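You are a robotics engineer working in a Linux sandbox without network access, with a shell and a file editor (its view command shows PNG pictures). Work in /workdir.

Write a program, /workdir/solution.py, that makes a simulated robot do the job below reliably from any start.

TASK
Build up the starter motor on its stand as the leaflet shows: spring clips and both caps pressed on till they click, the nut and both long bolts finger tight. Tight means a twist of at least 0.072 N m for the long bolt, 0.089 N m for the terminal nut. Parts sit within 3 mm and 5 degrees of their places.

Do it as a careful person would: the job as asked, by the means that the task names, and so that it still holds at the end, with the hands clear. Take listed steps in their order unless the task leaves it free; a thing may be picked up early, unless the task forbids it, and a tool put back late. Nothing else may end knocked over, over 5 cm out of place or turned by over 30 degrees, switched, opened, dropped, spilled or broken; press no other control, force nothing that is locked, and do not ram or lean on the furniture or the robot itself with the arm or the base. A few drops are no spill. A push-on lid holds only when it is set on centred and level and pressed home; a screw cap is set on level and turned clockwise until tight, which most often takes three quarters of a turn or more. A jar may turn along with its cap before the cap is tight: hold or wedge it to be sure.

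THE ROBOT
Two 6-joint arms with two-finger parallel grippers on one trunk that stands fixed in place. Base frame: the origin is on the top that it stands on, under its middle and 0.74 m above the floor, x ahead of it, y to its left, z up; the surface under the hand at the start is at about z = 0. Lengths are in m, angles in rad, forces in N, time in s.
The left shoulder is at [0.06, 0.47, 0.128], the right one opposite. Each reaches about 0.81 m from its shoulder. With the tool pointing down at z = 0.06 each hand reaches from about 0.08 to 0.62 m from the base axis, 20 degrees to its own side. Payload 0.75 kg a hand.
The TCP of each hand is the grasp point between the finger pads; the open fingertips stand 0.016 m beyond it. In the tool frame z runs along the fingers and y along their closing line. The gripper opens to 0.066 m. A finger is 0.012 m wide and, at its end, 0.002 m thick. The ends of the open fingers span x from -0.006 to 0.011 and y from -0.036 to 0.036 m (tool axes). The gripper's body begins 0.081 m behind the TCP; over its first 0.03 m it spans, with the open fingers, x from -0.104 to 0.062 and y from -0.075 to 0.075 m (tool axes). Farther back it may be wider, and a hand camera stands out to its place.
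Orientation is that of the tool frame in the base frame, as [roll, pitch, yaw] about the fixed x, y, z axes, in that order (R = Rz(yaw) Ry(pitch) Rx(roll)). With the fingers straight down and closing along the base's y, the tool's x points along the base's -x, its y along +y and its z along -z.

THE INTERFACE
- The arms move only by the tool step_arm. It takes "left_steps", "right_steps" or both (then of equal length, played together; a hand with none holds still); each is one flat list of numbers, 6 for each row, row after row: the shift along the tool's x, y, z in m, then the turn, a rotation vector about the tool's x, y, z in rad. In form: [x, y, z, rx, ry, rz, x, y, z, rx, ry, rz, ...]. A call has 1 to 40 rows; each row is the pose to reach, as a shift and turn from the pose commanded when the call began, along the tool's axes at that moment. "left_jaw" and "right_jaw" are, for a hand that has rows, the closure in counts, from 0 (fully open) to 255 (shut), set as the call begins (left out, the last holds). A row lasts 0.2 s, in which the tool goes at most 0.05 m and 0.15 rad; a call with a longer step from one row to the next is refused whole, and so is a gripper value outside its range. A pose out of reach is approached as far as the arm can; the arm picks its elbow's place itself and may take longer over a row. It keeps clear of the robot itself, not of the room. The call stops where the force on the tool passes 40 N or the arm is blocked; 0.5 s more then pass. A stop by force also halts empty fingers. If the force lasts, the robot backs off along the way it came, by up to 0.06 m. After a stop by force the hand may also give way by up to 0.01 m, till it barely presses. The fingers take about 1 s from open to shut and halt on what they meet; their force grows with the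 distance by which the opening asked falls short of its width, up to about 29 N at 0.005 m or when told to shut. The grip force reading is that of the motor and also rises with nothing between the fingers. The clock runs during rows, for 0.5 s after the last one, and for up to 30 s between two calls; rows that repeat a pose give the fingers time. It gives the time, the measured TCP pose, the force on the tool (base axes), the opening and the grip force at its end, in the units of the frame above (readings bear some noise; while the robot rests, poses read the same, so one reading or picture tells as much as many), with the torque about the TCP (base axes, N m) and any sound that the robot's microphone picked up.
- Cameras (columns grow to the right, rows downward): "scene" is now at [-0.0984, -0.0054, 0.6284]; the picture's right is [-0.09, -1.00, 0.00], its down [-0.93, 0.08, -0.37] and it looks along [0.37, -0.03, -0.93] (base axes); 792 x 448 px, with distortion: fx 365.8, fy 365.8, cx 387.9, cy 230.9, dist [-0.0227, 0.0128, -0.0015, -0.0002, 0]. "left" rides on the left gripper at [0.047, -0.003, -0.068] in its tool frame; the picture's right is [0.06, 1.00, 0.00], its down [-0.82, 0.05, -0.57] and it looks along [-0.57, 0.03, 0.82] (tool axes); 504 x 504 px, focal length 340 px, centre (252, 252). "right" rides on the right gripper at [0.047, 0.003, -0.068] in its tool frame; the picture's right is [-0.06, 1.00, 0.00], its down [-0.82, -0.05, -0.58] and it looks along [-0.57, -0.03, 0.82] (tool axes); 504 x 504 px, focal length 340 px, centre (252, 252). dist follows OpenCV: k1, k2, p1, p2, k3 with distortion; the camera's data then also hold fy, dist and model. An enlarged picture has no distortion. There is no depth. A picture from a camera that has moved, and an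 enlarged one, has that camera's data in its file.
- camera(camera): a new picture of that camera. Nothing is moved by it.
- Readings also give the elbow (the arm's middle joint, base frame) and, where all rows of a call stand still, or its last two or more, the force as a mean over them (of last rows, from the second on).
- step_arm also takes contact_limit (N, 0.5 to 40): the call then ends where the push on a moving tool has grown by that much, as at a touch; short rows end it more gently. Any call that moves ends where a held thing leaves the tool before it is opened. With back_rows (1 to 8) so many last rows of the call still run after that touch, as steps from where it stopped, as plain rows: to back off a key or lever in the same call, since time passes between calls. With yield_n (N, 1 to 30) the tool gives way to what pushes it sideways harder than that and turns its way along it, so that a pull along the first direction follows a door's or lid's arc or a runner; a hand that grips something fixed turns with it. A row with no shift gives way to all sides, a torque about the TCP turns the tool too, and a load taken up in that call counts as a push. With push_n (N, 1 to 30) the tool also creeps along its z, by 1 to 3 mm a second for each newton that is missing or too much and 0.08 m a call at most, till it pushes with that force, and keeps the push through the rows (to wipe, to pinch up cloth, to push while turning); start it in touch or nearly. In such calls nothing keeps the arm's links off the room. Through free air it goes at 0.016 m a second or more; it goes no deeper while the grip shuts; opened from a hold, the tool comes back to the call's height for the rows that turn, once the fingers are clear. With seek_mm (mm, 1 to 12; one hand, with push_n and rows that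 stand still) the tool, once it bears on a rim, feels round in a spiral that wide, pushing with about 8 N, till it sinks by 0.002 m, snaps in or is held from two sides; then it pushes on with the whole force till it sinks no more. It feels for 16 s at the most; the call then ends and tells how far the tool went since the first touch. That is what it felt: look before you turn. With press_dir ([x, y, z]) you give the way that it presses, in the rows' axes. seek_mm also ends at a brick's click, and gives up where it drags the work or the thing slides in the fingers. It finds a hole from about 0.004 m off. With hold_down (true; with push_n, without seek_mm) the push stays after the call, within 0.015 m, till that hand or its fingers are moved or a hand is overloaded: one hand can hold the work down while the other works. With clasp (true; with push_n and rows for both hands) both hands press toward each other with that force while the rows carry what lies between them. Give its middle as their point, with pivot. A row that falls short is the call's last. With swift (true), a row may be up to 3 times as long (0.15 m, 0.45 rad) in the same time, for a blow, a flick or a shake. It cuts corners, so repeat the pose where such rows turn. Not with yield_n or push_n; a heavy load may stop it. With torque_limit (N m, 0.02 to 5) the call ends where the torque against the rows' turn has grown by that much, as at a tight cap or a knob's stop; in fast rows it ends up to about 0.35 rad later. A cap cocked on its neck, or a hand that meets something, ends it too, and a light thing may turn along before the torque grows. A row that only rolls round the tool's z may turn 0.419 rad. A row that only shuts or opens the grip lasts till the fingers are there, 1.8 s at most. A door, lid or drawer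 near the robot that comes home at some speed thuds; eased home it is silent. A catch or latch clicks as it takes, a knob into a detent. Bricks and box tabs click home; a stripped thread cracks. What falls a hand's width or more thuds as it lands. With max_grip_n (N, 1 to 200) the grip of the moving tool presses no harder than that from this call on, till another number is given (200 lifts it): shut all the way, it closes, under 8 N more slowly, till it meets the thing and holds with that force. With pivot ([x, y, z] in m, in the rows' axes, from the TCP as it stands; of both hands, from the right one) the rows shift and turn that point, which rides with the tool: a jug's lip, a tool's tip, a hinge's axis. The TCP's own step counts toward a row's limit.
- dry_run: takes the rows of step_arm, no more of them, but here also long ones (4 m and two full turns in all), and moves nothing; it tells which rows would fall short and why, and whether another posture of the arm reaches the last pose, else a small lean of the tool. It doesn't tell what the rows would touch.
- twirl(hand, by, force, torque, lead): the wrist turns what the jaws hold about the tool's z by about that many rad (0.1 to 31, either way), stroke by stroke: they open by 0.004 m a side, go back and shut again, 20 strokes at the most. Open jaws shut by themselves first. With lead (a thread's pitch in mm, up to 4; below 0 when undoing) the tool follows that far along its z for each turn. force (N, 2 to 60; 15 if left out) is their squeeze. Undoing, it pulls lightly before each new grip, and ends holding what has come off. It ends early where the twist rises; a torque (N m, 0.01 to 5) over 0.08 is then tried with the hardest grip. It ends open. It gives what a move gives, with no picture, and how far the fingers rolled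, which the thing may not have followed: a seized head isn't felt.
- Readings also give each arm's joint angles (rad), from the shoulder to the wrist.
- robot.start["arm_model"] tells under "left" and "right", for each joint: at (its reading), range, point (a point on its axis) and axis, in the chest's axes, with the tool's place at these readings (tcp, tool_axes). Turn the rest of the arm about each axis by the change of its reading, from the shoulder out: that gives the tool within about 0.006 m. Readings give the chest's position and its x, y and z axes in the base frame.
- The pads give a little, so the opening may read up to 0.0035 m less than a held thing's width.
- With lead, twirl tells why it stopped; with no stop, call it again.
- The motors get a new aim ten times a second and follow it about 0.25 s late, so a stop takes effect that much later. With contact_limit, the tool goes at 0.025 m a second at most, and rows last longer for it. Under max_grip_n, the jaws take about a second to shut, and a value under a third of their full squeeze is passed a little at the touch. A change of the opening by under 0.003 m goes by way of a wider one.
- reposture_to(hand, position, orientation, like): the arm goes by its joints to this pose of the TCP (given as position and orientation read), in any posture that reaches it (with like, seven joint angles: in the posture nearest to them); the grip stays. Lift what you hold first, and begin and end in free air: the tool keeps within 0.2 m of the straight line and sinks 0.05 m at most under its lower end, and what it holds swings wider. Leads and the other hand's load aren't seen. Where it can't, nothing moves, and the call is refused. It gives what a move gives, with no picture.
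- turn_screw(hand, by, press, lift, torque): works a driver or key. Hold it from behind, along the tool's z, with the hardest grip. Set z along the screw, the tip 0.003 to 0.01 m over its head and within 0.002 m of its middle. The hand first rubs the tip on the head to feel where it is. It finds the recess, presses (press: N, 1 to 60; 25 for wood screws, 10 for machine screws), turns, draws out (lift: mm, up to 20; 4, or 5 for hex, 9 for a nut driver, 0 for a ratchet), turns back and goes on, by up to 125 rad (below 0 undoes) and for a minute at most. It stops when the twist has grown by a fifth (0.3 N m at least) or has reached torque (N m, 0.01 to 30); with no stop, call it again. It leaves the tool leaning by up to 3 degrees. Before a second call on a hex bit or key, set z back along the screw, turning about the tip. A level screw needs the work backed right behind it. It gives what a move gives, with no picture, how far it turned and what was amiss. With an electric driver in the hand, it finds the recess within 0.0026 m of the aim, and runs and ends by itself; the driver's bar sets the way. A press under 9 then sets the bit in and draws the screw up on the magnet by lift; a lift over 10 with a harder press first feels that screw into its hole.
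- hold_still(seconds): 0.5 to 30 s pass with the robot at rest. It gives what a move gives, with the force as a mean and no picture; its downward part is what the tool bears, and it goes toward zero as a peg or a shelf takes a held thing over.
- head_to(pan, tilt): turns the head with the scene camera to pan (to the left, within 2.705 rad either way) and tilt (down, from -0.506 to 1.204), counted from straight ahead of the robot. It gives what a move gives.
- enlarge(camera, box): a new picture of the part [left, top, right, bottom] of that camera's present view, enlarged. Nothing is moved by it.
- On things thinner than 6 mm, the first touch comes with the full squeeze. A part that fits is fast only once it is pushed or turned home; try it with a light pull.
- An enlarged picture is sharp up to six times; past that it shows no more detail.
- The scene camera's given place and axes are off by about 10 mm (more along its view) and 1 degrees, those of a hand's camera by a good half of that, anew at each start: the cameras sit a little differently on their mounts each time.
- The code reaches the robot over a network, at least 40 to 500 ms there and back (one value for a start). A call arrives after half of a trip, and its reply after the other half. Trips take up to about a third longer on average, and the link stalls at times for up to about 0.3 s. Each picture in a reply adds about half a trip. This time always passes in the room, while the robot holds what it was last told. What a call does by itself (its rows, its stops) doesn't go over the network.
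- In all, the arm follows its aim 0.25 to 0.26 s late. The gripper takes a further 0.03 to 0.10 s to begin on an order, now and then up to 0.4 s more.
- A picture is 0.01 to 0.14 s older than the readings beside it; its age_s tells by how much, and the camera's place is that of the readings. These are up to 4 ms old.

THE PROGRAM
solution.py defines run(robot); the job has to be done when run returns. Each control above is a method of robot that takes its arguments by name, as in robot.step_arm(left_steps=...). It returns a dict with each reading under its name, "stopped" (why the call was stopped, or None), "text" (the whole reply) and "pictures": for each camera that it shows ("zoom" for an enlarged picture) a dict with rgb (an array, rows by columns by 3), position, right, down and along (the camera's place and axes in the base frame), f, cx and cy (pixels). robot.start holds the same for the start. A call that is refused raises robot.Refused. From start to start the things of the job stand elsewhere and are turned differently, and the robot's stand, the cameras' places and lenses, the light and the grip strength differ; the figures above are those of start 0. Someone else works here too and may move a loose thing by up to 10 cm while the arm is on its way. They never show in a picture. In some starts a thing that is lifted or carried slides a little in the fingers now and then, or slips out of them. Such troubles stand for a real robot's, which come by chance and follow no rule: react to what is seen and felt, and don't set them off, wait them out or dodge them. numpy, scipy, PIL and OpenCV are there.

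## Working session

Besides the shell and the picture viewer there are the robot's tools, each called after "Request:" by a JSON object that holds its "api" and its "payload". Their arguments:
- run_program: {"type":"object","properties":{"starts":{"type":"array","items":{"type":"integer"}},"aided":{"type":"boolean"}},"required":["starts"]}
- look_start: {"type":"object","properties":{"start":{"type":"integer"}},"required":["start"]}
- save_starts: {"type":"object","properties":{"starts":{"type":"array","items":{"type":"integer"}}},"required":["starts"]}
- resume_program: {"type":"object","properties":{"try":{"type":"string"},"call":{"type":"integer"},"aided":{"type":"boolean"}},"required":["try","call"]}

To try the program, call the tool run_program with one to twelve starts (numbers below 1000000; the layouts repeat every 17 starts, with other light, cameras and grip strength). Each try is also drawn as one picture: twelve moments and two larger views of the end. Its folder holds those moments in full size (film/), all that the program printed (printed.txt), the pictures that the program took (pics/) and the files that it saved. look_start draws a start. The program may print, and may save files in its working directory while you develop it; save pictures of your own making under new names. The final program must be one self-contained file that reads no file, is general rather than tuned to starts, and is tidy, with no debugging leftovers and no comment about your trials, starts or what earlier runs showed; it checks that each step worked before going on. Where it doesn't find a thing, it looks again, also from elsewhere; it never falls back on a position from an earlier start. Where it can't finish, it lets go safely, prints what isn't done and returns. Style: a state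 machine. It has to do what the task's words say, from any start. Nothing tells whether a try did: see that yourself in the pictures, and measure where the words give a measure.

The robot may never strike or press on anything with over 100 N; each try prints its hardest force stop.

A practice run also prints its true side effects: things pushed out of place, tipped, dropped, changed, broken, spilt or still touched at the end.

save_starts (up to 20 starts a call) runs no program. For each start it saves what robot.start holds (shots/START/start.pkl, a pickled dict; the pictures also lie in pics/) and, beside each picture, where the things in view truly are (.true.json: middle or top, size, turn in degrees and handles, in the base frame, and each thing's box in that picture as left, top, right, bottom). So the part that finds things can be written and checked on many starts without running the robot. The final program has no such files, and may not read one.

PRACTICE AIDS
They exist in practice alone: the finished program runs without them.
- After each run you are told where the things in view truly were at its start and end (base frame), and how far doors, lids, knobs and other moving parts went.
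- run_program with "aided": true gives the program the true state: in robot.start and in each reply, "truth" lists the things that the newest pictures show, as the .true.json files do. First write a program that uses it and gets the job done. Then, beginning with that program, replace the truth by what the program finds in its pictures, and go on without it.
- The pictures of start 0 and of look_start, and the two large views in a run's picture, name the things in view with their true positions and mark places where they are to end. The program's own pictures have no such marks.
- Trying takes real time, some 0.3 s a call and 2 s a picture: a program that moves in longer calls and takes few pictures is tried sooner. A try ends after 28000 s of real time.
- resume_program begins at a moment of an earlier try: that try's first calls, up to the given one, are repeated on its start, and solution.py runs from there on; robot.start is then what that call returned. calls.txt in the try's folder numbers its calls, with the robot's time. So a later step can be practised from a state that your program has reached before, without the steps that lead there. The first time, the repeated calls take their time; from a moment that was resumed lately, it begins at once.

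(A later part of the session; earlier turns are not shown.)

```bash
cd /workdir && cat src/35_parts* src/40_vision*
```

```text
FINGERTIPS, OPEN = 15.5, 66.0
TIP_CORNERS = np.array([(9, 0, FINGERTIPS), (-1, 0, FINGERTIPS), (-6, 0, 13)])
BODY_CORNERS = np.array([(62, 0, -70), (-113, 0, -97)])


@dataclass
class Grip:
    """A way to take a part."""
    T: np.ndarray               # the tool's pose on the part
    span: tuple                 # the least and most that the fingers may stay apart on it
    opening: float
    merit: float
    final: bool                 # whether the part can be fitted in this grip, or has to be set down and taken anew


@dataclass(frozen=True, eq=False)
class Kind:
    """What is known of a kind of part."""
    name: str
    shape: Shape
    radius: float
    height: float
    tint: tuple                 # see View.tint
    width: float                # between the fingers
    tips: float                 # height of the fingertips on it
    period: float = 0           # degrees after which it looks the same again; 0 if it is round
    ways: tuple = ()            # the hand's turns on it in degrees, where not any will do
    length: float = 0.0         # of a square part, which can be gripped across as well
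    aside: float = 0.0          # how far from its axis it is gripped
    across: float = 2.0         # where it lies across the fingers
    lean: float = 0.0           # tall parts are held aslant, or the arm could not lift them over the motor
    weight: float = 0.0         # N
    extras: tuple = ()          # blocks that stand out of its round body, see Room.put
    rests: tuple = ()           # how it may lie when it has fallen over: its tilt and its spin in degrees
    belly: tuple = ()           # the height on it at which it is pinched then, and its least and most width there

    @property
    def blocks(self):
        return ((0, 0, 0, 0, self.radius, self.height),) + self.extras

    @cached_property
    def outside(self):
        return self.shape.outside()

    def ground(self, T):
        """The spot on the table under its middle."""
        return flat(*apply(T, (0, 0, self.height / 2))[:2])

    def lie(self, tilt, spin):
        """Its pose when it lies so with its middle over the origin."""
        T = pose(turn=(0, np.radians(tilt), 0)) @ flat(0, 0, 0, np.radians(spin))
        return flat(0, 0, -apply(T, self.outside)[:, 2].min()) @ inv(self.ground(T)) @ T

    def turns(self, step):
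        """Standing poses, step degrees apart, that cover all its looks."""
        return turns(range(0, self.period or 1, step))

    def lies(self, step):
        """For each way that it may stand or lie, poses over the origin that cover all its looks."""
        yield self.turns(step)
        for tilt, spin in self.rests:
            period = 360 if tilt < 180 else self.period or 1
            yield [turn @ self.lie(tilt, spin) for turn in turns(np.arange(0, period, min(step, 400 / self.height)))]

    def like(self, T, other):
        """Of the poses in which it looks as at T, the one nearest to the other."""
        spin = yaw_of(inv(T) @ other)
        return T @ flat(0, 0, 0, spin - wrap(spin, np.radians(self.period)) if self.period else spin)

    def grips(self, T, awkward):
        """The handy or the awkward ways to take it as it stands or lies at T."""
        if tilt_of(T) > 0.6:
            return list(self.pinches(T)) if self.belly and not awkward else []
        ways = [(turn, (self.width,) * 2) for turn in self.ways or range(0, 360, 30)]
        if self.length:
            ways += [(turn, (self.length,) * 2) for turn in (90, 270)]
            ways += [(turn, sorted((self.width, self.length))) for turn in range(0, 360, 15) if turn % 90 and awkward]
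        grips = []
        for lean in (0,) if self.lean else (0, -0.2, 0.2, -0.4, 0.4, -0.6, 0.6, -0.8)[:8 if awkward else 5]:
            for turn, span in ways:
                U = upright(0, self.aside, 0, 0, self.lean + lean) @ pose((-self.across, 0, -FINGERTIPS))
                U = flat(0, 0, self.tips - apply(U, TIP_CORNERS)[:, 2].min(), np.radians(turn)) @ U
                width = np.abs(U[:2, 1]) @ (self.length, self.width) if self.length else self.width
                final = abs(lean) < 0.5 and not (self.length and (lean or turn % 180))
                grips += [Grip(U, span, min(width + spare, OPEN), spare / 5 - 10 * abs(lean) - 3 * (span[0] != span[1]), final)
                          for spare in (20, 10)]
        return grips

    def pinches(self, T):
        """The ways to take it when it has fallen over; the better it can be stood up from one, the more its merit."""
        height, *span = self.belly
        along = T[:, 2] if tilt_of(T) < 2.8 else T[:, 0]
        for turn in np.radians((0, 180) if tilt_of(T) < 2.8 else range(0, 360, 90 if self.length else 60)):
            for lean in np.arange(-0.85, 0.7, 0.1):
                U = upright(*apply(T, (0, 0, height)), np.arctan2(along[1], along[0]) + turn, lean) @ pose((-1, 0, -9.5))
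                lift = max(0, 1.2 - apply(U, TIP_CORNERS)[:, 2].min())
                U = inv(T) @ flat(0, 0, lift) @ U
                cost = 40 * abs(rotvec(U @ inv(upright(0, 0, 0, 0, self.lean)))[1]) if self.lean else self.landing(inv(U))[0]
                for spare in (20, 10):
                    yield Grip(U, span, min(span[1] + spare, OPEN), spare / 5 - cost / 8 - lift / 4 - abs(lean), bool(self.lean))

    def landing(self, hold):
        """How far from upright it comes to rest at best, set down out of this hold; and the tool's pose for that."""
        ranked, rests = [], np.array([tilt for tilt, _ in self.rests] + [0] * (not self.lean))
        for lean in np.arange(-0.9, 0.8, 0.02):
            T = upright(0, 0, 0, 0, lean)
            low, tilt = apply(T @ hold, self.outside)[:, 2].min(), np.degrees(tilt_of(T @ hold))
            drop = max(0, low + 0.5 - apply(T, TIP_CORNERS)[:, 2].min())
            T = flat(0, 0, drop - low) @ inv(self.ground(T @ hold)) @ T
            tight = max(0, 12 - apply(T, BODY_CORNERS)[:, 2].min())
            ranked.append(((rests + 0.3 * (rests - tilt) ** 2).min() + 3 * drop + 0.5 * tight ** 2, T))
        return min(ranked, key=lambda one: one[0])


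HEXAGON = (0, 60, 120, 180, 240, 300)
pinion = Kind("drive pinion", PINION, 20, 43, (0.25, -0.15, -0.55), 20, 32,
              rests=((62, 0), (90, 0), (126, 0), (180, 0)), belly=(23, 40, 40))
plate = Kind("centre plate", PLATE, 31.5, 10, (0.21, 0.13, -0.25), 21, 10.2, extras=((0, 0, 0, 0, 10.5, 19),))
housing = Kind("field housing", HOUSING, 35, 64, (0.1, 0.07, -0.8), 3, 49, aside=33.5, weight=4)
armature = Kind("armature", ARMATURE, 5, 178, (0.2, 0.05, -0.3), 24.7, 139, lean=-0.28, weight=4,
                extras=((0, 0, 0, 0, 24.5, 128), (0, 0, 0, 0, 12.5, 156)), rests=((90, 0), (78, 0)), belly=(143, 24.7, 24.7))
holder = Kind("brush holder", HOLDER, 35, 16, (0.37, -0.11, -0.64), 57, 10, 360, (45, 135, 225, 315),
              extras=((0, 0, 43, 0, 8, 8), (0, -45, 0, 17, 9, 8)))
nut = Kind("terminal nut", NUT, 8, 16, (0.29, -0.22, -0.38), 13, 5, 60, HEXAGON, across=1.0,
           rests=((94, 30), (180, 0)), belly=(9, 13, 15))
brush = Kind("brush", BRUSH, 7, 16, (0.36, -0.02, -0.55), 8, 10.5, 180, (0, 180), 11.7, across=0.0,
             rests=((90, 0), (90, 90), (180, 0)), belly=(10, 8, 11.7))
clip = Kind("spring clip", CLIP, 10, 24, (-0.02, 0.27, -0.4), 16.3, 10, 180, (0, 180), 11.9, across=1.0,
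            rests=((90, 0), (90, 90), (180, 0)), belly=(13, 11.9, 16.3))
collar = Kind("thrust collar", COLLAR, 9.5, 7, (0.31, -0.23, -0.1), 19, 2)
cover = Kind("end cover", COVER, 35.5, 32, (0.21, 0.13, -0.2), 22, 33.2, 180, extras=((0, 0, 43, 0, 7.5, 32), (0, 0, 0, 0, 11, 46)))
bolt = Kind("long bolt", BOLT, 6.5, 117, (0.2, -0.15, -0.2), 10, 110.5, 60, HEXAGON, lean=-0.28,
            rests=((88, 0),), belly=(113, 10, 12.5))
red_cap = Kind("red cap", RED_CAP, 7.5, 17, (0.98, 0.04, -0.57), 15, 8, rests=((90, 0), (180, 0)), belly=(9.5, 15, 15))
grey_cap = Kind("grey cap", GREY_CAP, 13.5, 11, (0.18, 0.14, 0.0), 26.8, 3.5, rests=((90, 0), (180, 0)), belly=(6, 26.8, 26.8))
RACK_HOLES = ((armature, (3, 39.7, 4), 0.25), (bolt, (2, -16.2, 4), 0.45), (bolt, (2, -56.2, 4), 0.45))    # with the least score


@dataclass(frozen=True, eq=False)
class Step:
    """One part of the leaflet and how it goes on."""
    kind: Kind
    on: Kind                    # the part that gives it its place; None for the stand
    seat: tuple                 # x, y, z and yaw on that part
    entry: float                # how far above its seat it may first touch
    aims: tuple = ()            # the ways that the hand may face there in degrees, where not any will do
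    proud: float = 0.0          # how far above its seat it rests before it is pressed or screwed home
    drop: float = 2.2           # from how far above that it finds its way alone
    click: bool = False
    torque: float = 0.0         # N m that count as tight
    pitch: float = 0.0


def in_boxes(kind, radius, entry, **more):
    """One step for each brush box; the hand looks inward, or the shaft would hide the box."""
    return [Step(kind, holder, (radius * np.cos(a), radius * np.sin(a), 8, a), entry, (np.degrees(a) + 180,), **more)
            for a in BOX_TURNS]


STEPS = [
    Step(pinion, None, (0, 0, 34, 0), 48),
    Step(plate, None, (0, 0, 77.6, 0), 5),
    Step(housing, None, (0, 0, 81.6, 0), 16),
    Step(armature, None, (0, 0, 12.2, 0), 133),
    Step(holder, None, (0, 0, 140.8, 0), 51),
    Step(nut, None, (*BIG_STUD, 147.4, 0), 15, proud=5, torque=0.089, pitch=0.9),
    *in_boxes(brush, 20.1, 8.5, drop=4.5),
    *in_boxes(clip, 21.3, 17, proud=3.5, click=True),
    Step(collar, armature, (0, 0, 156.7, 0), 22, (0, -90, 180, 90), drop=4),
    Step(cover, holder, (0, 0, 8.3, 0), 42),
    *(Step(bolt, cover, (*at, -75.2, 0), 108, proud=5.2, torque=0.072, pitch=0.8) for at in EARS),
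    Step(red_cap, None, (*SMALL_STUD, 141.3, 0), 10, proud=3.5, click=True),
    Step(grey_cap, cover, (0, 0, 36.2, 0), 10, proud=3, click=True),
]

# ---------------------------------------------------------------- fitting shapes to pictures

class View:
    """One picture with its camera; T is the camera's pose in whatever frame the caller works in."""

    def __init__(self, picture, T=None):
        self.rgb = picture["rgb"]
        self.f, self.centre = float(picture["f"]), np.array([picture["cx"], picture["cy"]]) - 0.5
        self.size = np.array(self.rgb.shape[1::-1])
        self.T = T
        if T is None:
            self.T = np.eye(4)
            axes = np.c_[picture["right"], picture["down"], picture["along"]]
            self.T[:3, :3] = Rotation.from_matrix(axes).as_matrix()
            self.T[:3, 3] = 1000 * np.asarray(picture["position"])
        self.tone = cv2.GaussianBlur(np.log(self.rgb.astype(np.float32) + 24), (0, 0), 0.7)
        self.slopes = {}

    @cached_property
    def tint(self):
        """Each pixel's redness, blueness and brightness, beside those of the green table."""
        red, green, blue = self.tone.transpose(2, 0, 1)
        tint = np.dstack([red - green, blue - green, green])
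        some = tint[::4, ::4].reshape(-1, 3)
        some = some[some[:, 0] <= np.percentile(some[:, 0], 10) + 0.05]
        return tint - np.median(some, axis=0)

    @cached_property
    def covered(self):
        """How surely each pixel shows something else than the table."""
        red, blue, light = self.tint.transpose(2, 0, 1)
        return np.clip(np.maximum(np.hypot(red, blue) / 0.07 - 0.8, -light / 0.15 - 3.3), 0, 1).astype(np.float32)

    @cached_property
    def table(self):
        """Which pixels lie within the outline of the table."""
        bare = cv2.morphologyEx((self.covered < 0.1).astype(np.uint8), cv2.MORPH_OPEN, np.ones((5, 5), np.uint8))
        outline = max(cv2.findContours(bare, cv2.RETR_EXTERNAL, cv2.CHAIN_APPROX_SIMPLE)[0], key=cv2.contourArea)
        return cv2.erode(cv2.fillConvexPoly(np.zeros_like(bare), cv2.convexHull(outline), 1), np.ones((5, 5), np.uint8))

    def project(self, points):
        c = apply(inv(self.T), points)
        return self.centre + self.f * c[..., :2] / np.maximum(c[..., 2:], 1.0)

    def on_level(self, pixel, z):
        """Where the ray through a pixel meets the level z."""
        ray = (np.asarray(pixel) - self.centre) / self.f @ self.T[:3, :2].T + self.T[:3, 2]
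        return self.T[:3, 3] + ray * (z - self.T[2, 3]) / np.minimum(ray[..., 2:], -0.05)

    def slope_maps(self, shrink):
        """How much each spot looks like an edge, for each of eight directions, in a shrunk picture."""
        if shrink not in self.slopes:
            size = tuple(int(n) // shrink for n in self.size)
            small = cv2.resize(self.tone[:size[1] * shrink, :size[0] * shrink], size, interpolation=cv2.INTER_AREA)
            gx, gy = (cv2.Sobel(small, cv2.CV_32F, d, 1 - d, scale=1 / 8) for d in (1, 0))
            maps = []
            for a in np.arange(8) * np.pi / 8:
                across = np.linalg.norm(gx * np.cos(a) + gy * np.sin(a), axis=2)
                along = np.linalg.norm(gy * np.cos(a) - gx * np.sin(a), axis=2)
                strength = np.maximum(across - 1.5 * along, 0)
                maps.append(cv2.GaussianBlur(strength / (strength + 0.04), (0, 0), 0.8))
            self.slopes[shrink] = np.array(maps, np.float32)
        return self.slopes[shrink]


class Trace:
    """The visible edge points of a shape in one view."""

    def __init__(self, view, shape, T, others=()):
        self.view = view
        eye = view.T[:3, 3]
        points, tangents = shape.edges(apply(inv(T), eye))
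        world = apply(T, points)
        pixels = view.project(world)
        keep = ((pixels > 3) & (pixels < view.size - 4)).all(1) & ((world - eye) @ view.T[:3, 2] > 15)
        index = np.flatnonzero(keep)
        index = index[~shape.hides(points[index], apply(inv(T), eye))]
        for other, U, grow in others:
            index = index[~other.hides(apply(inv(U), world[index]), apply(inv(U), eye), grow)]
        step = view.project(apply(T, points[index] + 0.1 * tangents[index])) - pixels[index]
        length = np.linalg.norm(step, axis=1)
        scale = view.f / np.linalg.norm(world[index] - eye, axis=1)
        plain = length > 0.025 * scale
        self.index, self.scale = index[plain], float(np.median(scale)) if len(index) else 1.0
        self.points, self.pixels = points[self.index], pixels[self.index]
        self.normals = (step[plain] / length[plain, None])[:, ::-1] * (1, -1)

    def search(self, reach):
        """Finds the picture's edges that cross each point's normal within reach pixels."""
        steps = np.arange(-int(reach) - 2, int(reach) + 3, dtype=float)
        along = self.normals[:, ::-1] * (1, -1)
        grid = self.pixels[:, None] + steps[:, None] * self.normals[:, None]
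        bands = [cv2.remap(self.view.tone, (grid + d * along[:, None]).astype(np.float32), None,
                           cv2.INTER_LINEAR, borderMode=cv2.BORDER_REPLICATE) for d in (-1.5, 0, 1.5)]
        profile = sum(bands) / 3
        across = np.linalg.norm(profile[:, 2:] - profile[:, :-2], axis=2) / 2
        aslant = np.linalg.norm(bands[2] - bands[0], axis=2)[:, 2:-2] / 3
        left, mid, right = across[:, :-2], across[:, 1:-1], across[:, 2:]
        strength = np.where((mid > left) & (mid >= right), np.maximum(mid - aslant - 0.006, 0), 0)
        offsets = steps[2:-2] + 0.5 * (left - right) / np.minimum(left - 2 * mid + right, -1e-9)
        best = np.argsort(-strength, axis=1)[:, :5]
        strength = np.take_along_axis(strength, best, 1)
        self.offsets = np.where(strength > 0, np.take_along_axis(offsets, best, 1), 0)
        self.weights = strength / (strength + 0.03)

    def pull(self, T, blur):
        """Each point's distance to its likely edge, that match's weight, and how the pose moves it."""
        M = inv(self.view.T) @ T
        c = apply(M, self.points)
        moved = ((self.view.centre + self.view.f * c[:, :2] / c[:, 2:] - self.pixels) * self.normals).sum(1)
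        gaps = self.offsets - moved[:, None]
        likely = self.weights * np.exp(-0.5 * (gaps / blur) ** 2)
        total = likely.sum(1)
        push = np.c_[self.normals, -(self.normals * c[:, :2]).sum(1) / c[:, 2]] * self.view.f / c[:, 2:] @ M[:3, :3]
        return ((likely * gaps).sum(1) / (total + 1e-9), total ** 2 / (total + 0.1) / np.maximum(total, 1),
                np.c_[push, np.cross(self.points, push)], likely.max(1))


@dataclass
class Fit:
    """A pose found in pictures."""
    prior: np.ndarray
    T: np.ndarray
    score: float = 0.0          # the share of its edges that show
    count: int = 0              # how many points of them are in view
    seen: np.ndarray = None     # the pose by the pictures alone
    doubt: np.ndarray = None    # and its covariance

    @property
    def evidence(self):
        """How much speaks for it, where another pose would show more or fewer edges."""
        return (self.score - 0.35) * self.count


def blend(prior, cov, seen, doubt):
    """The likeliest pose, given two estimates of it."""
    step = cov @ np.linalg.solve(cov + doubt, twist(inv(prior) @ seen))
    return prior @ pose(step[:3], step[3:])


def refine(views, shape, T, prior, cov, others=(), reaches=(6, 3, 2)):
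    """Draws the shape's edges onto the pictures' edges, from T on, within what the prior pose allows."""
    firmness = np.linalg.inv(cov)
    for reach in reaches:
        traces = [t for t in (Trace(view, shape, T, others) for view in views) if len(t.index) >= 6]
        if not traces:
            return Fit(prior, prior)
        for trace in traces:
            trace.search(reach + 1)
        for blur in np.linspace(reach * 0.6, max(reach * 0.3, 0.8), 5):
            H, g, shown, last = np.linalg.inv(spread(50, 50, 50, 30, 30, 30)), np.zeros(6), [], T
            for trace in traces:
                gap, weight, J, best = trace.pull(T, blur)
                weight = weight / (0.5 * blur) ** 2 / max(2.0, len(gap) / 60)
                H += J.T @ (J * weight[:, None])
                g += J.T @ (weight * gap)
                shown.append(best)
            step = np.linalg.solve(H + firmness, g - firmness @ twist(inv(prior) @ T))
            T = T @ pose(step[:3], step[3:])
    shown, step = np.concatenate(shown), np.linalg.solve(H, g)
    return Fit(prior, T, float(shown.mean()), len(shown), last @ pose(step[:3], step[3:]),
               np.linalg.inv(H) + model_doubt(traces[0].points, apply(inv(T), views[0].T[:3, 3])))


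def model_doubt(points, eye):
    """What a shape's own small faults do to its fitted pose: mostly to its distance and its turn."""
    middle = points.mean(0)
    angle = 0.08 / np.sqrt(points.var(0).sum())
    cov = np.diag([0.05 ** 2] * 3 + [angle ** 2] * 3)
    cov[:3, :3] += np.outer(eye - middle, eye - middle) * angle ** 2
    return carried(cov, pose(middle))


def slide(view, shape, T, radius, others=(), count=3):
    """Slides the shape's picture about within radius pixels; gives the best (score, shift) pairs."""
    trace = Trace(view, shape, T, others)
    if len(trace.index) < 6:
        return []
    shrink = int(np.clip(radius / 14, 1, 4))
    n = int(radius / shrink) + 1
    maps = view.slope_maps(shrink)
    some = np.linspace(0, len(trace.index) - 1, min(len(trace.index), 400)).astype(int)
    way = np.round(np.arctan2(trace.normals[some, 1], trace.normals[some, 0]) * 8 / np.pi).astype(int) % 8
    x, y = np.round((trace.pixels[some] + 0.5) / shrink - 0.5).astype(int).T
    steps = np.arange(-n, n + 1)
    rows, columns = np.clip(y[:, None] + steps, 0, maps.shape[1] - 1), np.clip(x[:, None] + steps, 0, maps.shape[2] - 1)
    score = maps[way[:, None, None], rows[:, :, None], columns[:, None, :]].mean(0)
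    peaks = np.argwhere(score >= cv2.dilate(score, np.ones((5, 5), np.uint8)))
    peaks = peaks[np.argsort(-score[tuple(peaks.T)])[:count]]
    return [(float(score[i, j]), shrink * np.array([steps[j], steps[i]], float)) for i, j in peaks]


def locate(views, shape, prior, cov, others=(), ways=(np.eye(4),), tries=3):
    """Searches round the prior pose, changed each of the given ways, and refines the likeliest places."""
    view, middle = views[0], shape.points.mean(0)
    found = []
    for way in ways:
        seed, doubt = prior @ way, carried(cov, inv(way))
        at = view.project(apply(seed, middle))
        J = np.array([(view.project(apply(seed @ pose(d[:3], d[3:]), middle)) - at) * 1e3 for d in np.eye(6) * 1e-3]).T
        blur = J @ doubt @ J.T + np.eye(2)
        radius = min(3 * np.sqrt(np.linalg.eigvalsh(blur)[-1]), 160)
        for score, shift in slide(view, shape, seed, radius, others, tries):
            step = doubt @ J.T @ np.linalg.solve(blur, shift)
            odd = shift @ np.linalg.solve(blur, shift)
            found.append((score / (1 + odd / 60), seed @ pose(step[:3], step[3:]), seed, doubt))
    found.sort(key=lambda one: -one[0])
    fits = [refine(views, shape, T, seed, doubt, others) for _, T, seed, doubt in found[:tries]]
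    return max(fits, key=lambda fit: fit.score, default=Fit(prior, prior))


def patches(view, tint, radius, height):
    """Places on the table where the picture has a patch of this tint and size, the plainest first."""
    size = radius * view.f / np.linalg.norm(view.on_level(view.size / 2, 0) - view.T[:3, 3])
    like = view.covered * view.table / (1 + (((view.tint - tint) / (0.15, 0.15, 0.8)) ** 2).sum(2)).astype(np.float32)
    patch = cv2.GaussianBlur(like, (0, 0), 0.7 * size) - 0.8 * cv2.GaussianBlur(like, (0, 0), 1.6 * size)
    peaks = np.argwhere((patch >= cv2.dilate(patch, np.ones((2 * int(size) + 1,) * 2, np.uint8))) & (patch > 0.04))
    places = view.on_level(peaks[np.argsort(-patch[tuple(peaks.T)]), ::-1], height)
    return [at for at in places if at[0] < 540 and abs(at[1]) < 540]


def silhouette(view, shape, T):
    """How well the shape covers a patch on the table and no more than it, and that patch's tint."""
    pixels = view.project(apply(T, shape.edges(apply(inv(T), view.T[:3, 3]))[0]))
    rim = max(2, int(4 * view.f / np.linalg.norm(T[:3, 3] - view.T[:3, 3])))
    low, high = np.clip([pixels.min(0) - 2 * rim, pixels.max(0) + 2 * rim], 0, view.size - 1).astype(int)
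    step = 1 + (high - low).max() // 70
    x, y = np.meshgrid(*(np.arange(a, b + 1, step) for a, b in zip(low, high)))
    ground = view.on_level(np.c_[x.ravel(), y.ravel()], -1)
    inside = shape.hides(apply(inv(T), ground), apply(inv(T), view.T[:3, 3])).reshape(x.shape)
    if inside.sum() < 9:
        return 0.0, np.zeros(3)
    near = cv2.dilate(inside.astype(np.uint8), np.ones((2 * (rim // step + 1) + 1,) * 2, np.uint8)) > 0
    covered = view.covered[y, x]
    share = covered[inside].sum() / (inside.sum() + covered[near & ~inside].sum())
    return float(share), np.median(view.tint[y, x][inside], axis=0)
```

```bash
cd /workdir && cat src/45_room* src/50_arm*
```

```text
# ---------------------------------------------------------------- room to move in

def fingers(width):
    """The two fingers at this opening, in the tool frame."""
    shape = Shape(1.0)
    for side in (1, -1):
        near, far, outer, back, inner, *root = (np.array(
            [(9.04, 0, 15.3), (-0.56, -0.08, 15), (9.04, 1.35, 16.3), (15.31, 15.11, -15), (-13.23, 3.51, -20),
             (-0.56, 1.35, 16), (-11.5, 15, -15), (16, 3.5, -20), (-25, 7, -55), (22, 7, -55), (-25, 35, -50), (23, 35, -50)])
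            + (0, width / 2, 0)) * (1, side, 1)
        for a, b in ((near, far), (outer, back), (far, inner)):
            shape.line(a, b)
        shape.hull([near, far, outer, back, inner] + root)
    return shape


@lru_cache(maxsize=None)
def hand_points(width):
    """Points on the outside of the hand at this opening, in the tool frame."""
    points = []
    for z in (16, 10, 3, -5, -15, -26, -37, -48, -62):
        back = 16 - z
        xs = np.linspace(np.clip(-0.6 - 0.36 * back, -25, -6), min(9 + 0.25 * back, 26), 3 + (back > 12) + (back > 40))
        ys = np.linspace(0.1 * back, min(1.4 + 0.44 * back, 28), 2 + (back > 25)) + width / 2
        points += [(x, side * y, z) for x in xs for y in ys for side in (1, -1)]
    rail, camera, housing, motor = (-22, 22, 76, -76, -102), (22, 62, 10, -70, -92), (-113, -40, 24, -97, -138), (-40, 26, 26, -88, -160)
    for x0, x1, half, low, high in (rail, camera, housing, motor):
        xs, ys, zs = (np.linspace(a, b, int(abs(b - a) / 12) + 2) for a, b in ((x0, x1), (-half, half), (low, high)))
        points += [(x, y, low) for x in xs for y in ys]
        points += [(x, y, z) for z in zs[:0:-2] for x in xs for y in ys if x in (x0, x1) or abs(y) == half]
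    return np.array(points, float)


class Room:
    """What stands on the table, each thing as a few upright blocks with rounded corners."""

    def __init__(self):
        self.things = {}

    def put(self, name, T, blocks):
        """Each block is x, y, half length, half width, corner radius and top, in the thing's frame."""
        rows = [np.r_[apply(T, (x, y, 0))[:2], yaw_of(T), hx, hy, r, top + T[2, 3]] for x, y, hx, hy, r, top in blocks]
        self.things[name] = np.array(rows)

    def gap(self, points, without=()):
        """The least distance from the points to anything but the things named."""
        blocks = np.vstack([rows for name, rows in self.things.items() if name not in without])
        low, high = points.min(0) - 40, points.max(0) + 40
        size = np.hypot(blocks[:, 3], blocks[:, 4])[:, None] + blocks[:, 5:6]
        blocks = blocks[((blocks[:, :2] + size > low[:2]) & (blocks[:, :2] - size < high[:2])).all(1) & (blocks[:, 6] > low[2])]
        if not len(blocks):
            return 40.0
        x, y, yaw, hx, hy, r, top = blocks.T[:, :, None]
        dx, dy, c, s = points[:, 0] - x, points[:, 1] - y, np.cos(yaw), np.sin(yaw)
        u, v = np.abs(c * dx + s * dy) - hx, np.abs(c * dy - s * dx) - hy
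        aside = np.hypot(np.maximum(u, 0), np.maximum(v, 0)) + np.minimum(np.maximum(u, v), 0) - r
        above = points[:, 2] - top
        gaps = np.hypot(np.maximum(aside, 0), np.maximum(above, 0)) + np.minimum(np.maximum(aside, above), 0)
        return min(40.0, float(gaps.min()))

    def screens(self, point, eye):
        """Whether the point lies in or behind something, as seen from eye."""
        return self.gap(np.linspace(point, point + 0.6 * (eye - point), 80)) < 0

# ---------------------------------------------------------------- one arm

class Trouble(Exception):
    """A step did not go as it should."""


def upright(x, y, z, yaw=0.0, lean=0.0):
    """A tool pose with the fingers down; at yaw 0 its camera looks ahead, and a lean makes it look steeper."""
    return flat(x, y, z, yaw) @ pose(turn=(0, np.pi + lean, 0))


class Arm:
    """Moves one hand to true poses.

    The readings come from the motors, so a Kalman filter learns from pictures how the true hand lies to
    them. The joints are soft and stick, so each is commanded past its aim by what it is known to trail.
    """

    BASE, ZEROS, SAG, MOUNT, PLAY = slice(0, 4), slice(4, 10), slice(10, 13), slice(13, 19), slice(19, 25)
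    PLAY_SIZE = 0.0008
    STIFFNESS = np.array([43, 265, 227, 10.4, 37, 10.4])                 # N m for each rad
    TRAIL_DOUBT = np.array([1.2, 3, 2.5, 1.5, 1.5, 1.5]) / 1000
    JITTER = np.array([0.8, 1.5, 3, 1, 2, 1.5]) / 1000
    CROSSING = 75.0                                                      # the least height of a way across the table

    def __init__(self, robot, side, room):
        self.robot, self.side, self.room = robot, side, room
        self.load, self.weight, self.foot = np.zeros((0, 3)), 0.0, np.array([0, 0, FINGERTIPS])
        model, start = robot.start["arm_model"][side], robot.start
        self.joints = [j for j, axis in enumerate(model["axis"]) if np.any(axis)]
        chest = np.eye(4)
        chest[:3, :3], chest[:3, 3] = np.transpose(start["chest axes"]), 1000 * np.array(start["chest position"])
        self.axes = np.array(model["axis"])[self.joints] @ chest[:3, :3].T
        self.axes /= np.linalg.norm(self.axes, axis=1)[:, None]
        self.pivots = apply(chest, 1000 * np.array(model["point"])[self.joints])
        self.rest, self.limits = np.array(model["at"])[self.joints], np.array(model["range"])[self.joints]
        self.q = self.rest.copy()
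        self.rest_pose = self.command = self._read_pose(start)
        self.lens = inv(self.rest_pose) @ View(start["pictures"][side]).T
        self.x = np.zeros(25)
        self.P = np.diag(np.r_[2.5, 2.5, 1.5, 0.005, [0.02] * 3, [0.04] * 3, [0.004] * 3,
                               [5.0] * 3, [0.009] * 3, [self.PLAY_SIZE] * 6] ** 2)
        self.heading, self.trim = np.zeros(6), np.zeros((6, 2))
        self.trim_doubt = self.TRAIL_DOUBT[:, None, None] ** 2 * np.eye(2)
        self.reply, self.width = start, 1000 * start[side + "_width"]

    def _read_pose(self, reply):
        turn = Rotation.from_euler("xyz", reply[self.side + "_orientation"]).as_rotvec()
        return pose(1000 * np.array(reply[self.side + "_position"]), turn)

    def chain(self, q):
        """The tool pose at these joint angles, each joint's pivot, and how each joint moves the tool."""
        T, pivots, axes = np.eye(4), [], []
        for axis, pivot, turn in zip(self.axes, self.pivots, q - self.rest):
            pivots.append(apply(T, pivot))
            axes.append(T[:3, :3] @ axis)
            step = pose(turn=axis * turn)
            step[:3, 3] = pivot - step[:3, :3] @ pivot
            T = T @ step
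        T, pivots, axes = T @ self.rest_pose, np.array(pivots), np.array(axes)
        return T, pivots, np.c_[np.cross(axes, T[:3, 3] - pivots), axes].T

    def solve(self, T, q):
        """The joint angles near q that give this pose by the plain chain, or None."""
        for _ in range(25):
            now, _, J = self.chain(q)
            error = np.r_[T[:3, 3] - now[:3, 3], rotvec(T @ inv(now))]
            if np.abs(error[:3]).max() < 0.005 and np.abs(error[3:]).max() < 2e-5:
                return q
            step = np.linalg.lstsq(J, error, rcond=None)[0]
            q = q + step * min(1.0, 0.4 / np.abs(step).max())
        return None

    def loads(self, q):
        """How hard the arm's weight bears on shoulder, elbow and wrist, each about 1 at full stretch."""
        T, pivots, J = self.chain(q)
        out = np.cross(J[3:, 1], (0, 0, 1))
        upper, fore, hand = np.diff(np.vstack([pivots[[1, 2, 4]], T[:3, 3]]) @ out)
        return np.array([(1.3 * upper + fore + 0.3 * hand) / 500, (fore + 0.3 * hand) / 300, hand / 200])

    def _slack(self, q, x):
        slack = x[self.ZEROS] + x[self.PLAY]
        slack[[1, 2, 4]] += x[self.SAG] * self.loads(q)
        return slack

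    def _base(self, x):
        return flat(180, 0) @ flat(*x[self.BASE]) @ flat(-180, 0)

    def tool_at(self, q, x=None):
        x = self.x if x is None else x
        return self._base(x) @ self.chain(q + self._slack(q, x))[0]

    def mount(self, x=None):
        error = (self.x if x is None else x)[self.MOUNT]
        return self.lens @ pose(error[:3], error[3:])

    @property
    def tool(self):
        return self.tool_at(self.q)

    def joints_for(self, T, q=None):
        """The readings at which the tool truly stands at T, or None where it cannot."""
        q = self.q if q is None else q
        bent = self.solve(inv(self._base(self.x)) @ T, q + self._slack(q, self.x))
        if bent is None:
            return None
        found = bent - self._slack(bent, self.x)
        spare = lambda a: np.minimum(a - self.limits[:, 0], self.limits[:, 1] - a)
        return found if (spare(found) > np.minimum(0.05, spare(q) - 0.01)).all() else None

    def reach(self, T):
        """The readings for a pose anywhere on the table, with the elbow up, or None."""
        q = np.array([0, 0, 1.5, 0, 1.6, 0])
        bearing = lambda U: np.arctan2(*(apply(U, (0, 0, -200)) - self.pivots[0])[1::-1])
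        q[0] = wrap(bearing(T) - bearing(self.chain(q)[0])) * np.sign(self.axes[0, 2])
        U, _, J = self.chain(q)
        q[5] = np.clip(wrap(yaw_of(T @ inv(U))) * np.sign(J[5, 5]), -2.9, 2.9)
        return self.joints_for(T, q)

    def _sensitivity(self, predict):
        T = predict(self.x)
        return T, np.array([twist(inv(T) @ predict(self.x + d)) * 1e5 for d in np.eye(25) * 1e-5]).T

    def _camera_at(self, x):
        return self.tool_at(self.q, x) @ self.mount(x)

    def camera_doubt(self):
        """The camera's pose, and its covariance in the camera's own axes."""
        T, H = self._sensitivity(self._camera_at)
        return T, H @ self.P @ H.T

    def _learn(self, predict, seen, cov):
        before = self.x.copy()
        for _ in range(3):
            T, H = self._sensitivity(predict)
            gain = self.P @ H.T @ np.linalg.inv(H @ self.P @ H.T + cov)
            self.x = before + gain @ (twist(inv(T) @ seen) + H @ (self.x - before))
        self.P = self.P - gain @ H @ self.P
        self.P = (self.P + self.P.T) / 2

    def learn_camera(self, seen, cov):
        self._learn(self._camera_at, seen, cov + spread(0.08, 0.08, 0.08, 0.03, 0.03, 0.03))

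    def learn_mount(self, seen, cov):
        self._learn(self.mount, seen, cov + spread(0.1, 0.1, 0.1, 0.05, 0.05, 0.05))

    def _note(self, reading):
        q = self.solve(reading, self.q)
        keep = np.ones(25)
        keep[self.PLAY] = np.exp(-np.abs(q - self.q).max() / 0.3)
        self.x = self.x * keep
        self.P = self.P * np.outer(keep, keep) + np.diag((1 - keep ** 2) * self.PLAY_SIZE ** 2)
        keep = np.exp(-np.abs(q - self.q)[:5].max() / 1.5)
        self.trim = self.trim * keep
        self.trim_doubt = self.trim_doubt * keep ** 2 + (1 - keep ** 2) * self.TRAIL_DOUBT[:, None, None] ** 2 * np.eye(2)
        self.q = q

    def take(self, reply):
        """Takes in the readings of a reply."""
        self.reply, self.width = reply, 1000 * reply[self.side + "_width"]
        reading = self._read_pose(reply)
        if np.abs(np.array(reply[self.side + "_joint angles"])[self.joints] - self.q).max() > 0.5:
            self.q = np.array(reply[self.side + "_joint angles"])[self.joints]
            self.x[self.PLAY] = 0
        self._note(reading)
        if reply["stopped"]:
            self.command = reading

    def picture(self, box=None):
        """A view from the hand's camera, of the whole field or enlarged."""
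        if box is None:
            picture = self.robot.camera(camera=self.side)["pictures"][self.side]
        else:
            picture = self.robot.enlarge(camera=self.side, box=box)["pictures"]["zoom"]
        view = View(picture)
        self._note(view.T @ inv(self.lens))
        view.T = self._camera_at(self.x)
        return view

    def lag(self, q, heading, push=0.0):
        """How far each joint's command has to lead it, moving the given way (0: amid its dead band)
        and pushing down with so many N."""
        load = self.loads(q)[0]
        droop = np.array([0, 6 - 24 * load, -4, 0, 0, 0]) / 1000 + self.trim[:, 0]
        friction = np.array([2.2, 6 + 13.5 * abs(load), 5.5, 1.5, 3.3, 2.5]) / 1000 + self.trim[:, 1]
        T, _, J = self.chain(q + self._slack(q, self.x))
        lever = T[:3, :3] @ self.load.mean(0) if len(self.load) else np.zeros(3)
        rise = J[2] + np.cross(J[3:].T, lever)[:, 2]
        return droop + friction * heading + (self.weight - push) * rise / 1000 / self.STIFFNESS

    def learn_lag(self, aim, moved):
        """Learns from where the joints that were moved through free air have come to rest."""
        for j in np.flatnonzero(moved):
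            h, doubt = np.array([1, self.heading[j]]), self.trim_doubt[j]
            gain = doubt @ h / (h @ doubt @ h + self.JITTER[j] ** 2)
            self.trim[j] += gain * np.clip(aim[j] - self.q[j], -4 * self.TRAIL_DOUBT[j], 4 * self.TRAIL_DOUBT[j])
            self.trim_doubt[j] += (0.2 * self.TRAIL_DOUBT[j]) ** 2 * np.eye(2) - np.outer(gain, h @ doubt)

    def send(self, commands, jaw=None, **options):
        """Plays a list of commanded poses, one a row, with further rows where a step is too long."""
        rows, last = [], self.command
        for T in commands:
            step = twist(inv(last) @ T)
            n = int(max(np.linalg.norm(step[:3]) / 48, np.linalg.norm(step[3:]) / 0.145)) + 1
            rows += [last @ pose(step[:3] * i / n, step[3:] * i / n) for i in range(1, n + 1)]
            last = T
        if jaw is not None:
            options[self.side + "_jaw"] = int(round(np.clip(255 * (1 - jaw / OPEN), 0, 255)))
        while rows:
            steps = np.array([twist(inv(self.command) @ T) for T in rows[:40]])
            sudden = np.flatnonzero(np.linalg.norm(np.diff(steps[:, 3:], axis=0), axis=1) > 0.149)
            n = sudden[0] + 1 if len(sudden) else len(steps)
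            options[self.side + "_steps"] = (steps[:n] * (0.001, 0.001, 0.001, 1, 1, 1)).ravel().tolist()
            reply = self.robot.step_arm(**options)
            self.command, rows = rows[n - 1], rows[n:]
            self.take(reply)
            if reply["stopped"] or "out of reach" in reply["text"]:
                self.regain_command()
                raise Trouble(f"the {self.side} arm stopped short: {reply['stopped'] or 'out of reach'}")

    def regain_command(self):
        """Gives the arm a known commanded pose again, where it stands."""
        T = self.chain(self.q + self.lag(self.q, np.zeros(6)))[0]
        turn = Rotation.from_matrix(T[:3, :3]).as_euler("xyz")
        self.heading = np.zeros(6)
        with suppress(self.robot.Refused):
            reply = self.robot.reposture_to(hand=self.side, position=(T[:3, 3] / 1000).tolist(), orientation=turn.tolist(),
                                            like=list(self.reply[self.side + "_joint angles"]))
            self.command = T
            self.take(reply)

    def line(self, goals, pace=40.0, q=None):
        """Joint angles along straight lines through the goals, pace mm apart."""
        q = self.q if q is None else q
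        last, path = self.tool_at(q), []
        for goal in goals:
            shift, turn = goal[:3, 3] - last[:3, 3], rotvec(goal @ inv(last))
            n = int(max(np.linalg.norm(shift) / pace, np.linalg.norm(turn) / min(0.12, pace / 150))) + 1
            for i in range(1, n + 1):
                T = pose(last[:3, 3] + shift * i / n, turn * i / n)
                T[:3, :3] = T[:3, :3] @ last[:3, :3]
                q = self.joints_for(T, q)
                if q is None:
                    raise Trouble(f"the {self.side} hand cannot reach a pose")
                path.append(q)
            last = goal
        return path

    def swing(self, start, end):
        """Joint angles that go evenly from start to end, a row apart."""
        poses = [self.chain(start + (end - start) * t)[0] for t in np.linspace(0, 1, 7)]
        steps = np.array([twist(inv(a) @ b) for a, b in zip(poses, poses[1:])])
        n = int(6 * max(np.linalg.norm(steps[:, :3], axis=1).max() / 44, np.linalg.norm(steps[:, 3:], axis=1).max() / 0.135)) + 1
        return [start + (end - start) * i / n for i in range(1, n + 1)]

    def gap(self, q, hand, without=()):
        """How near the arm, the given points of its hand and its load come to anything."""
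        T, pivots, _ = self.chain(q + self._slack(q, self.x))
        base = self._base(self.x)
        joints = np.vstack([pivots[2:5], apply(T, (0, 0, -130))])
        links = np.vstack([np.linspace(a, b, 6) for a, b in zip(joints, joints[1:])])
        points = apply(base @ T, np.vstack([hand, self.load]))
        return min(self.room.gap(points, without), self.room.gap(apply(base, links), (self.side, *without)) - 25)

    def raised(self, q, height, pace=42):
        """The way straight up from q to this height, or as far as the arm gets."""
        T, path = self.tool_at(q), []
        for z in np.linspace(T[2, 3], height, int(max(height - T[2, 3], 0) / pace + 1.99))[1:]:
            q = self.joints_for(flat(0, 0, z - T[2, 3]) @ T, q)
            if q is None or q[2] < 0.3:
                break
            path.append(q)
        return path

    def route(self, end, width):
        """The lowest clear way to the joint angles end: up, across and down."""
        hand = hand_points(max(width, self.width))
        gap = lambda q: self.gap(q, hand, (self.side,))
        levels = np.maximum([self.tool[2, 3], self.tool_at(end)[2, 3]], self.CROSSING + self.foot[2])
        if np.abs(end - self.q).max() < 0.1:
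            levels = [self.tool[2, 3], self.tool_at(end)[2, 3]]
        tightest = min(gap(self.q), gap(end), 0) - 5
        for margin, detour in ((12, False), (12, True), (5, False), (5, True), (0, False), (tightest, False)):
            for height in [min(levels)] + list(np.arange(max(levels), 400, 20)):
                up, down = self.raised(self.q, height), self.raised(end, height)
                stops = [(up or [self.q])[-1], (down or [end])[-1]]
                if detour:
                    middle = self.reach(upright(200, np.sign(self.pivots[0, 1]) * 230, np.clip(height, 150, 300)))
                    stops[1:1] = [np.r_[middle[:5], stop[5]] for stop in stops]
                across = [q for a, b in zip(stops, stops[1:]) for q in self.swing(a, b)]
                finer = [(a + b) / 2 for a, b in zip(stops[:1] + across, across)]
                if all(gap(q) > margin for q in stops[:1] + across + finer):
                    return up + across + (down[-2::-1] + [end] if down else [])
        raise Trouble(f"the {self.side} hand finds no clear way")

    def follow(self, path, rest=1, jaw=None, push=None, **options):
        """Leads each joint along the path by what it trails. With a push (N) it is to touch something."""
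        start = last = self.q
        commands = []
        for q in path:
            moving = np.abs(q - last) > 0.0007
            self.heading = np.where(moving, np.sign(q - last), self.heading)
            last = np.where(moving, q, last)
            commands.append(self.chain(q + self.lag(q, self.heading))[0])
        if push:
            commands += [self.chain(q + self.lag(q, self.heading, force))[0] for force in np.linspace(0, push, int(push / 3) + 2)[1:]]
        self.send(commands + commands[-1:] * rest, jaw, **options)
        log("follow", self, start, path, push, rest, last != start)
        if push is None and rest:
            self.learn_lag(path[-1], last != start)

    def move(self, *goals, pace=40.0, **options):
        """Goes through the true poses in straight lines."""
        path = self.line(goals, pace)
        if max(abs(q[1] - self.q[1]) for q in path) < 0.01:
            self.heading[1], path = 0, [self.without_shoulder(q) for q in path]
        self.follow(path, **options)

    def without_shoulder(self, q):
        """The shoulder sticks most, so the other joints stand in for a small turn of it, at the cost of a slight lean."""
        T, _, J = self.chain(q + self._slack(q, self.x))
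        J = np.vstack([J[:3] + np.cross(J[3:].T, T[:3, :3] @ self.foot).T, 20 * J[3:]])
        turn = self.q[1] - q[1]
        return q + np.insert(np.linalg.lstsq(np.delete(J, 1, 1), -J[:, 1] * turn, rcond=None)[0], 1, turn)

    def travel(self, goal, jaw=None, rest=2):
        """Goes to a pose by a clear way."""
        end = self.reach(goal)
        if end is None:
            raise Trouble(f"the {self.side} hand cannot reach a pose")
        self.follow(self.route(end, jaw or 0), rest, jaw)

    def rise(self, height):
        """Goes straight up by so much, or as far as the arm gets."""
        top = self.tool[2, 3] + height
        self.follow(self.raised(self.q, top, 12) or [self.q], rest=2)

    def settle(self, goal, within=0.6):
        """Corrects the foot's place sideways, at about the height that it has."""
        for _ in range(2):
            miss = self.miss(goal)
            if np.hypot(*miss[:2]) < within:
                break
            self.move(flat(0, 0, -np.clip(miss[2], -1.5, 1.5)) @ goal, pace=10)

    def relax(self, jaw=None, push=0.0):
        """Stops pushing, or pushes down with no more than so many N, without moving."""
        self.heading = np.zeros(6)
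        self.send([self.chain(self.q + self.lag(self.q, self.heading, push))[0]], jaw)

    def roll(self, angle, pace, **options):
        """Turns the wrist alone, so many rad a row; tells whether it went all the way."""
        turns = np.linspace(0, angle, int(abs(angle) / pace) + 2)[1:]
        rows = np.c_[np.zeros((len(turns), 5)), turns].ravel().tolist()
        reply = self.robot.step_arm(**{self.side + "_steps": rows}, **options)
        self.command = self.command @ flat(0, 0, 0, angle)
        self.take(reply)
        if reply["stopped"] or "out of reach" in reply["text"]:
            self.regain_command()
            return False
        return True

    def objections(self, path):
        """Which of these joint angles the robot's own guard would not let the arm reach."""
        over = self.raised(path[0], 170, 200) or path[:1]
        lead_in, steps = list(np.linspace(self.q, over[-1], 7)[1:]), [np.zeros(6)]
        for q in lead_in + list(path):
            step = twist(inv(self.command) @ self.chain(q)[0])
            other_way = step[3:] * (1 - 2 * np.pi / (np.linalg.norm(step[3:]) + 1e-9))
            steps.append(np.r_[step[:3] / 1000, min(step[3:], other_way, key=lambda turn: np.linalg.norm(turn - steps[-1][3:]))])
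        answer = self.robot.dry_run(**{self.side + "_steps": np.ravel(steps[1:]).tolist()})["text"]
        short = re.search(r"fall short: row ([\d, ]+)", answer)
        log("guard", self, answer)
        rows = [int(row) - 1 - len(lead_in) for row in re.findall(r"\d+", short[1])] if short else []
        return [row for row in rows if row >= 0]

    def miss(self, goal):
        """How far the foot of the hand or its load is from where it would be with the tool at goal."""
        return apply(goal, self.foot) - apply(self.tool, self.foot)
```

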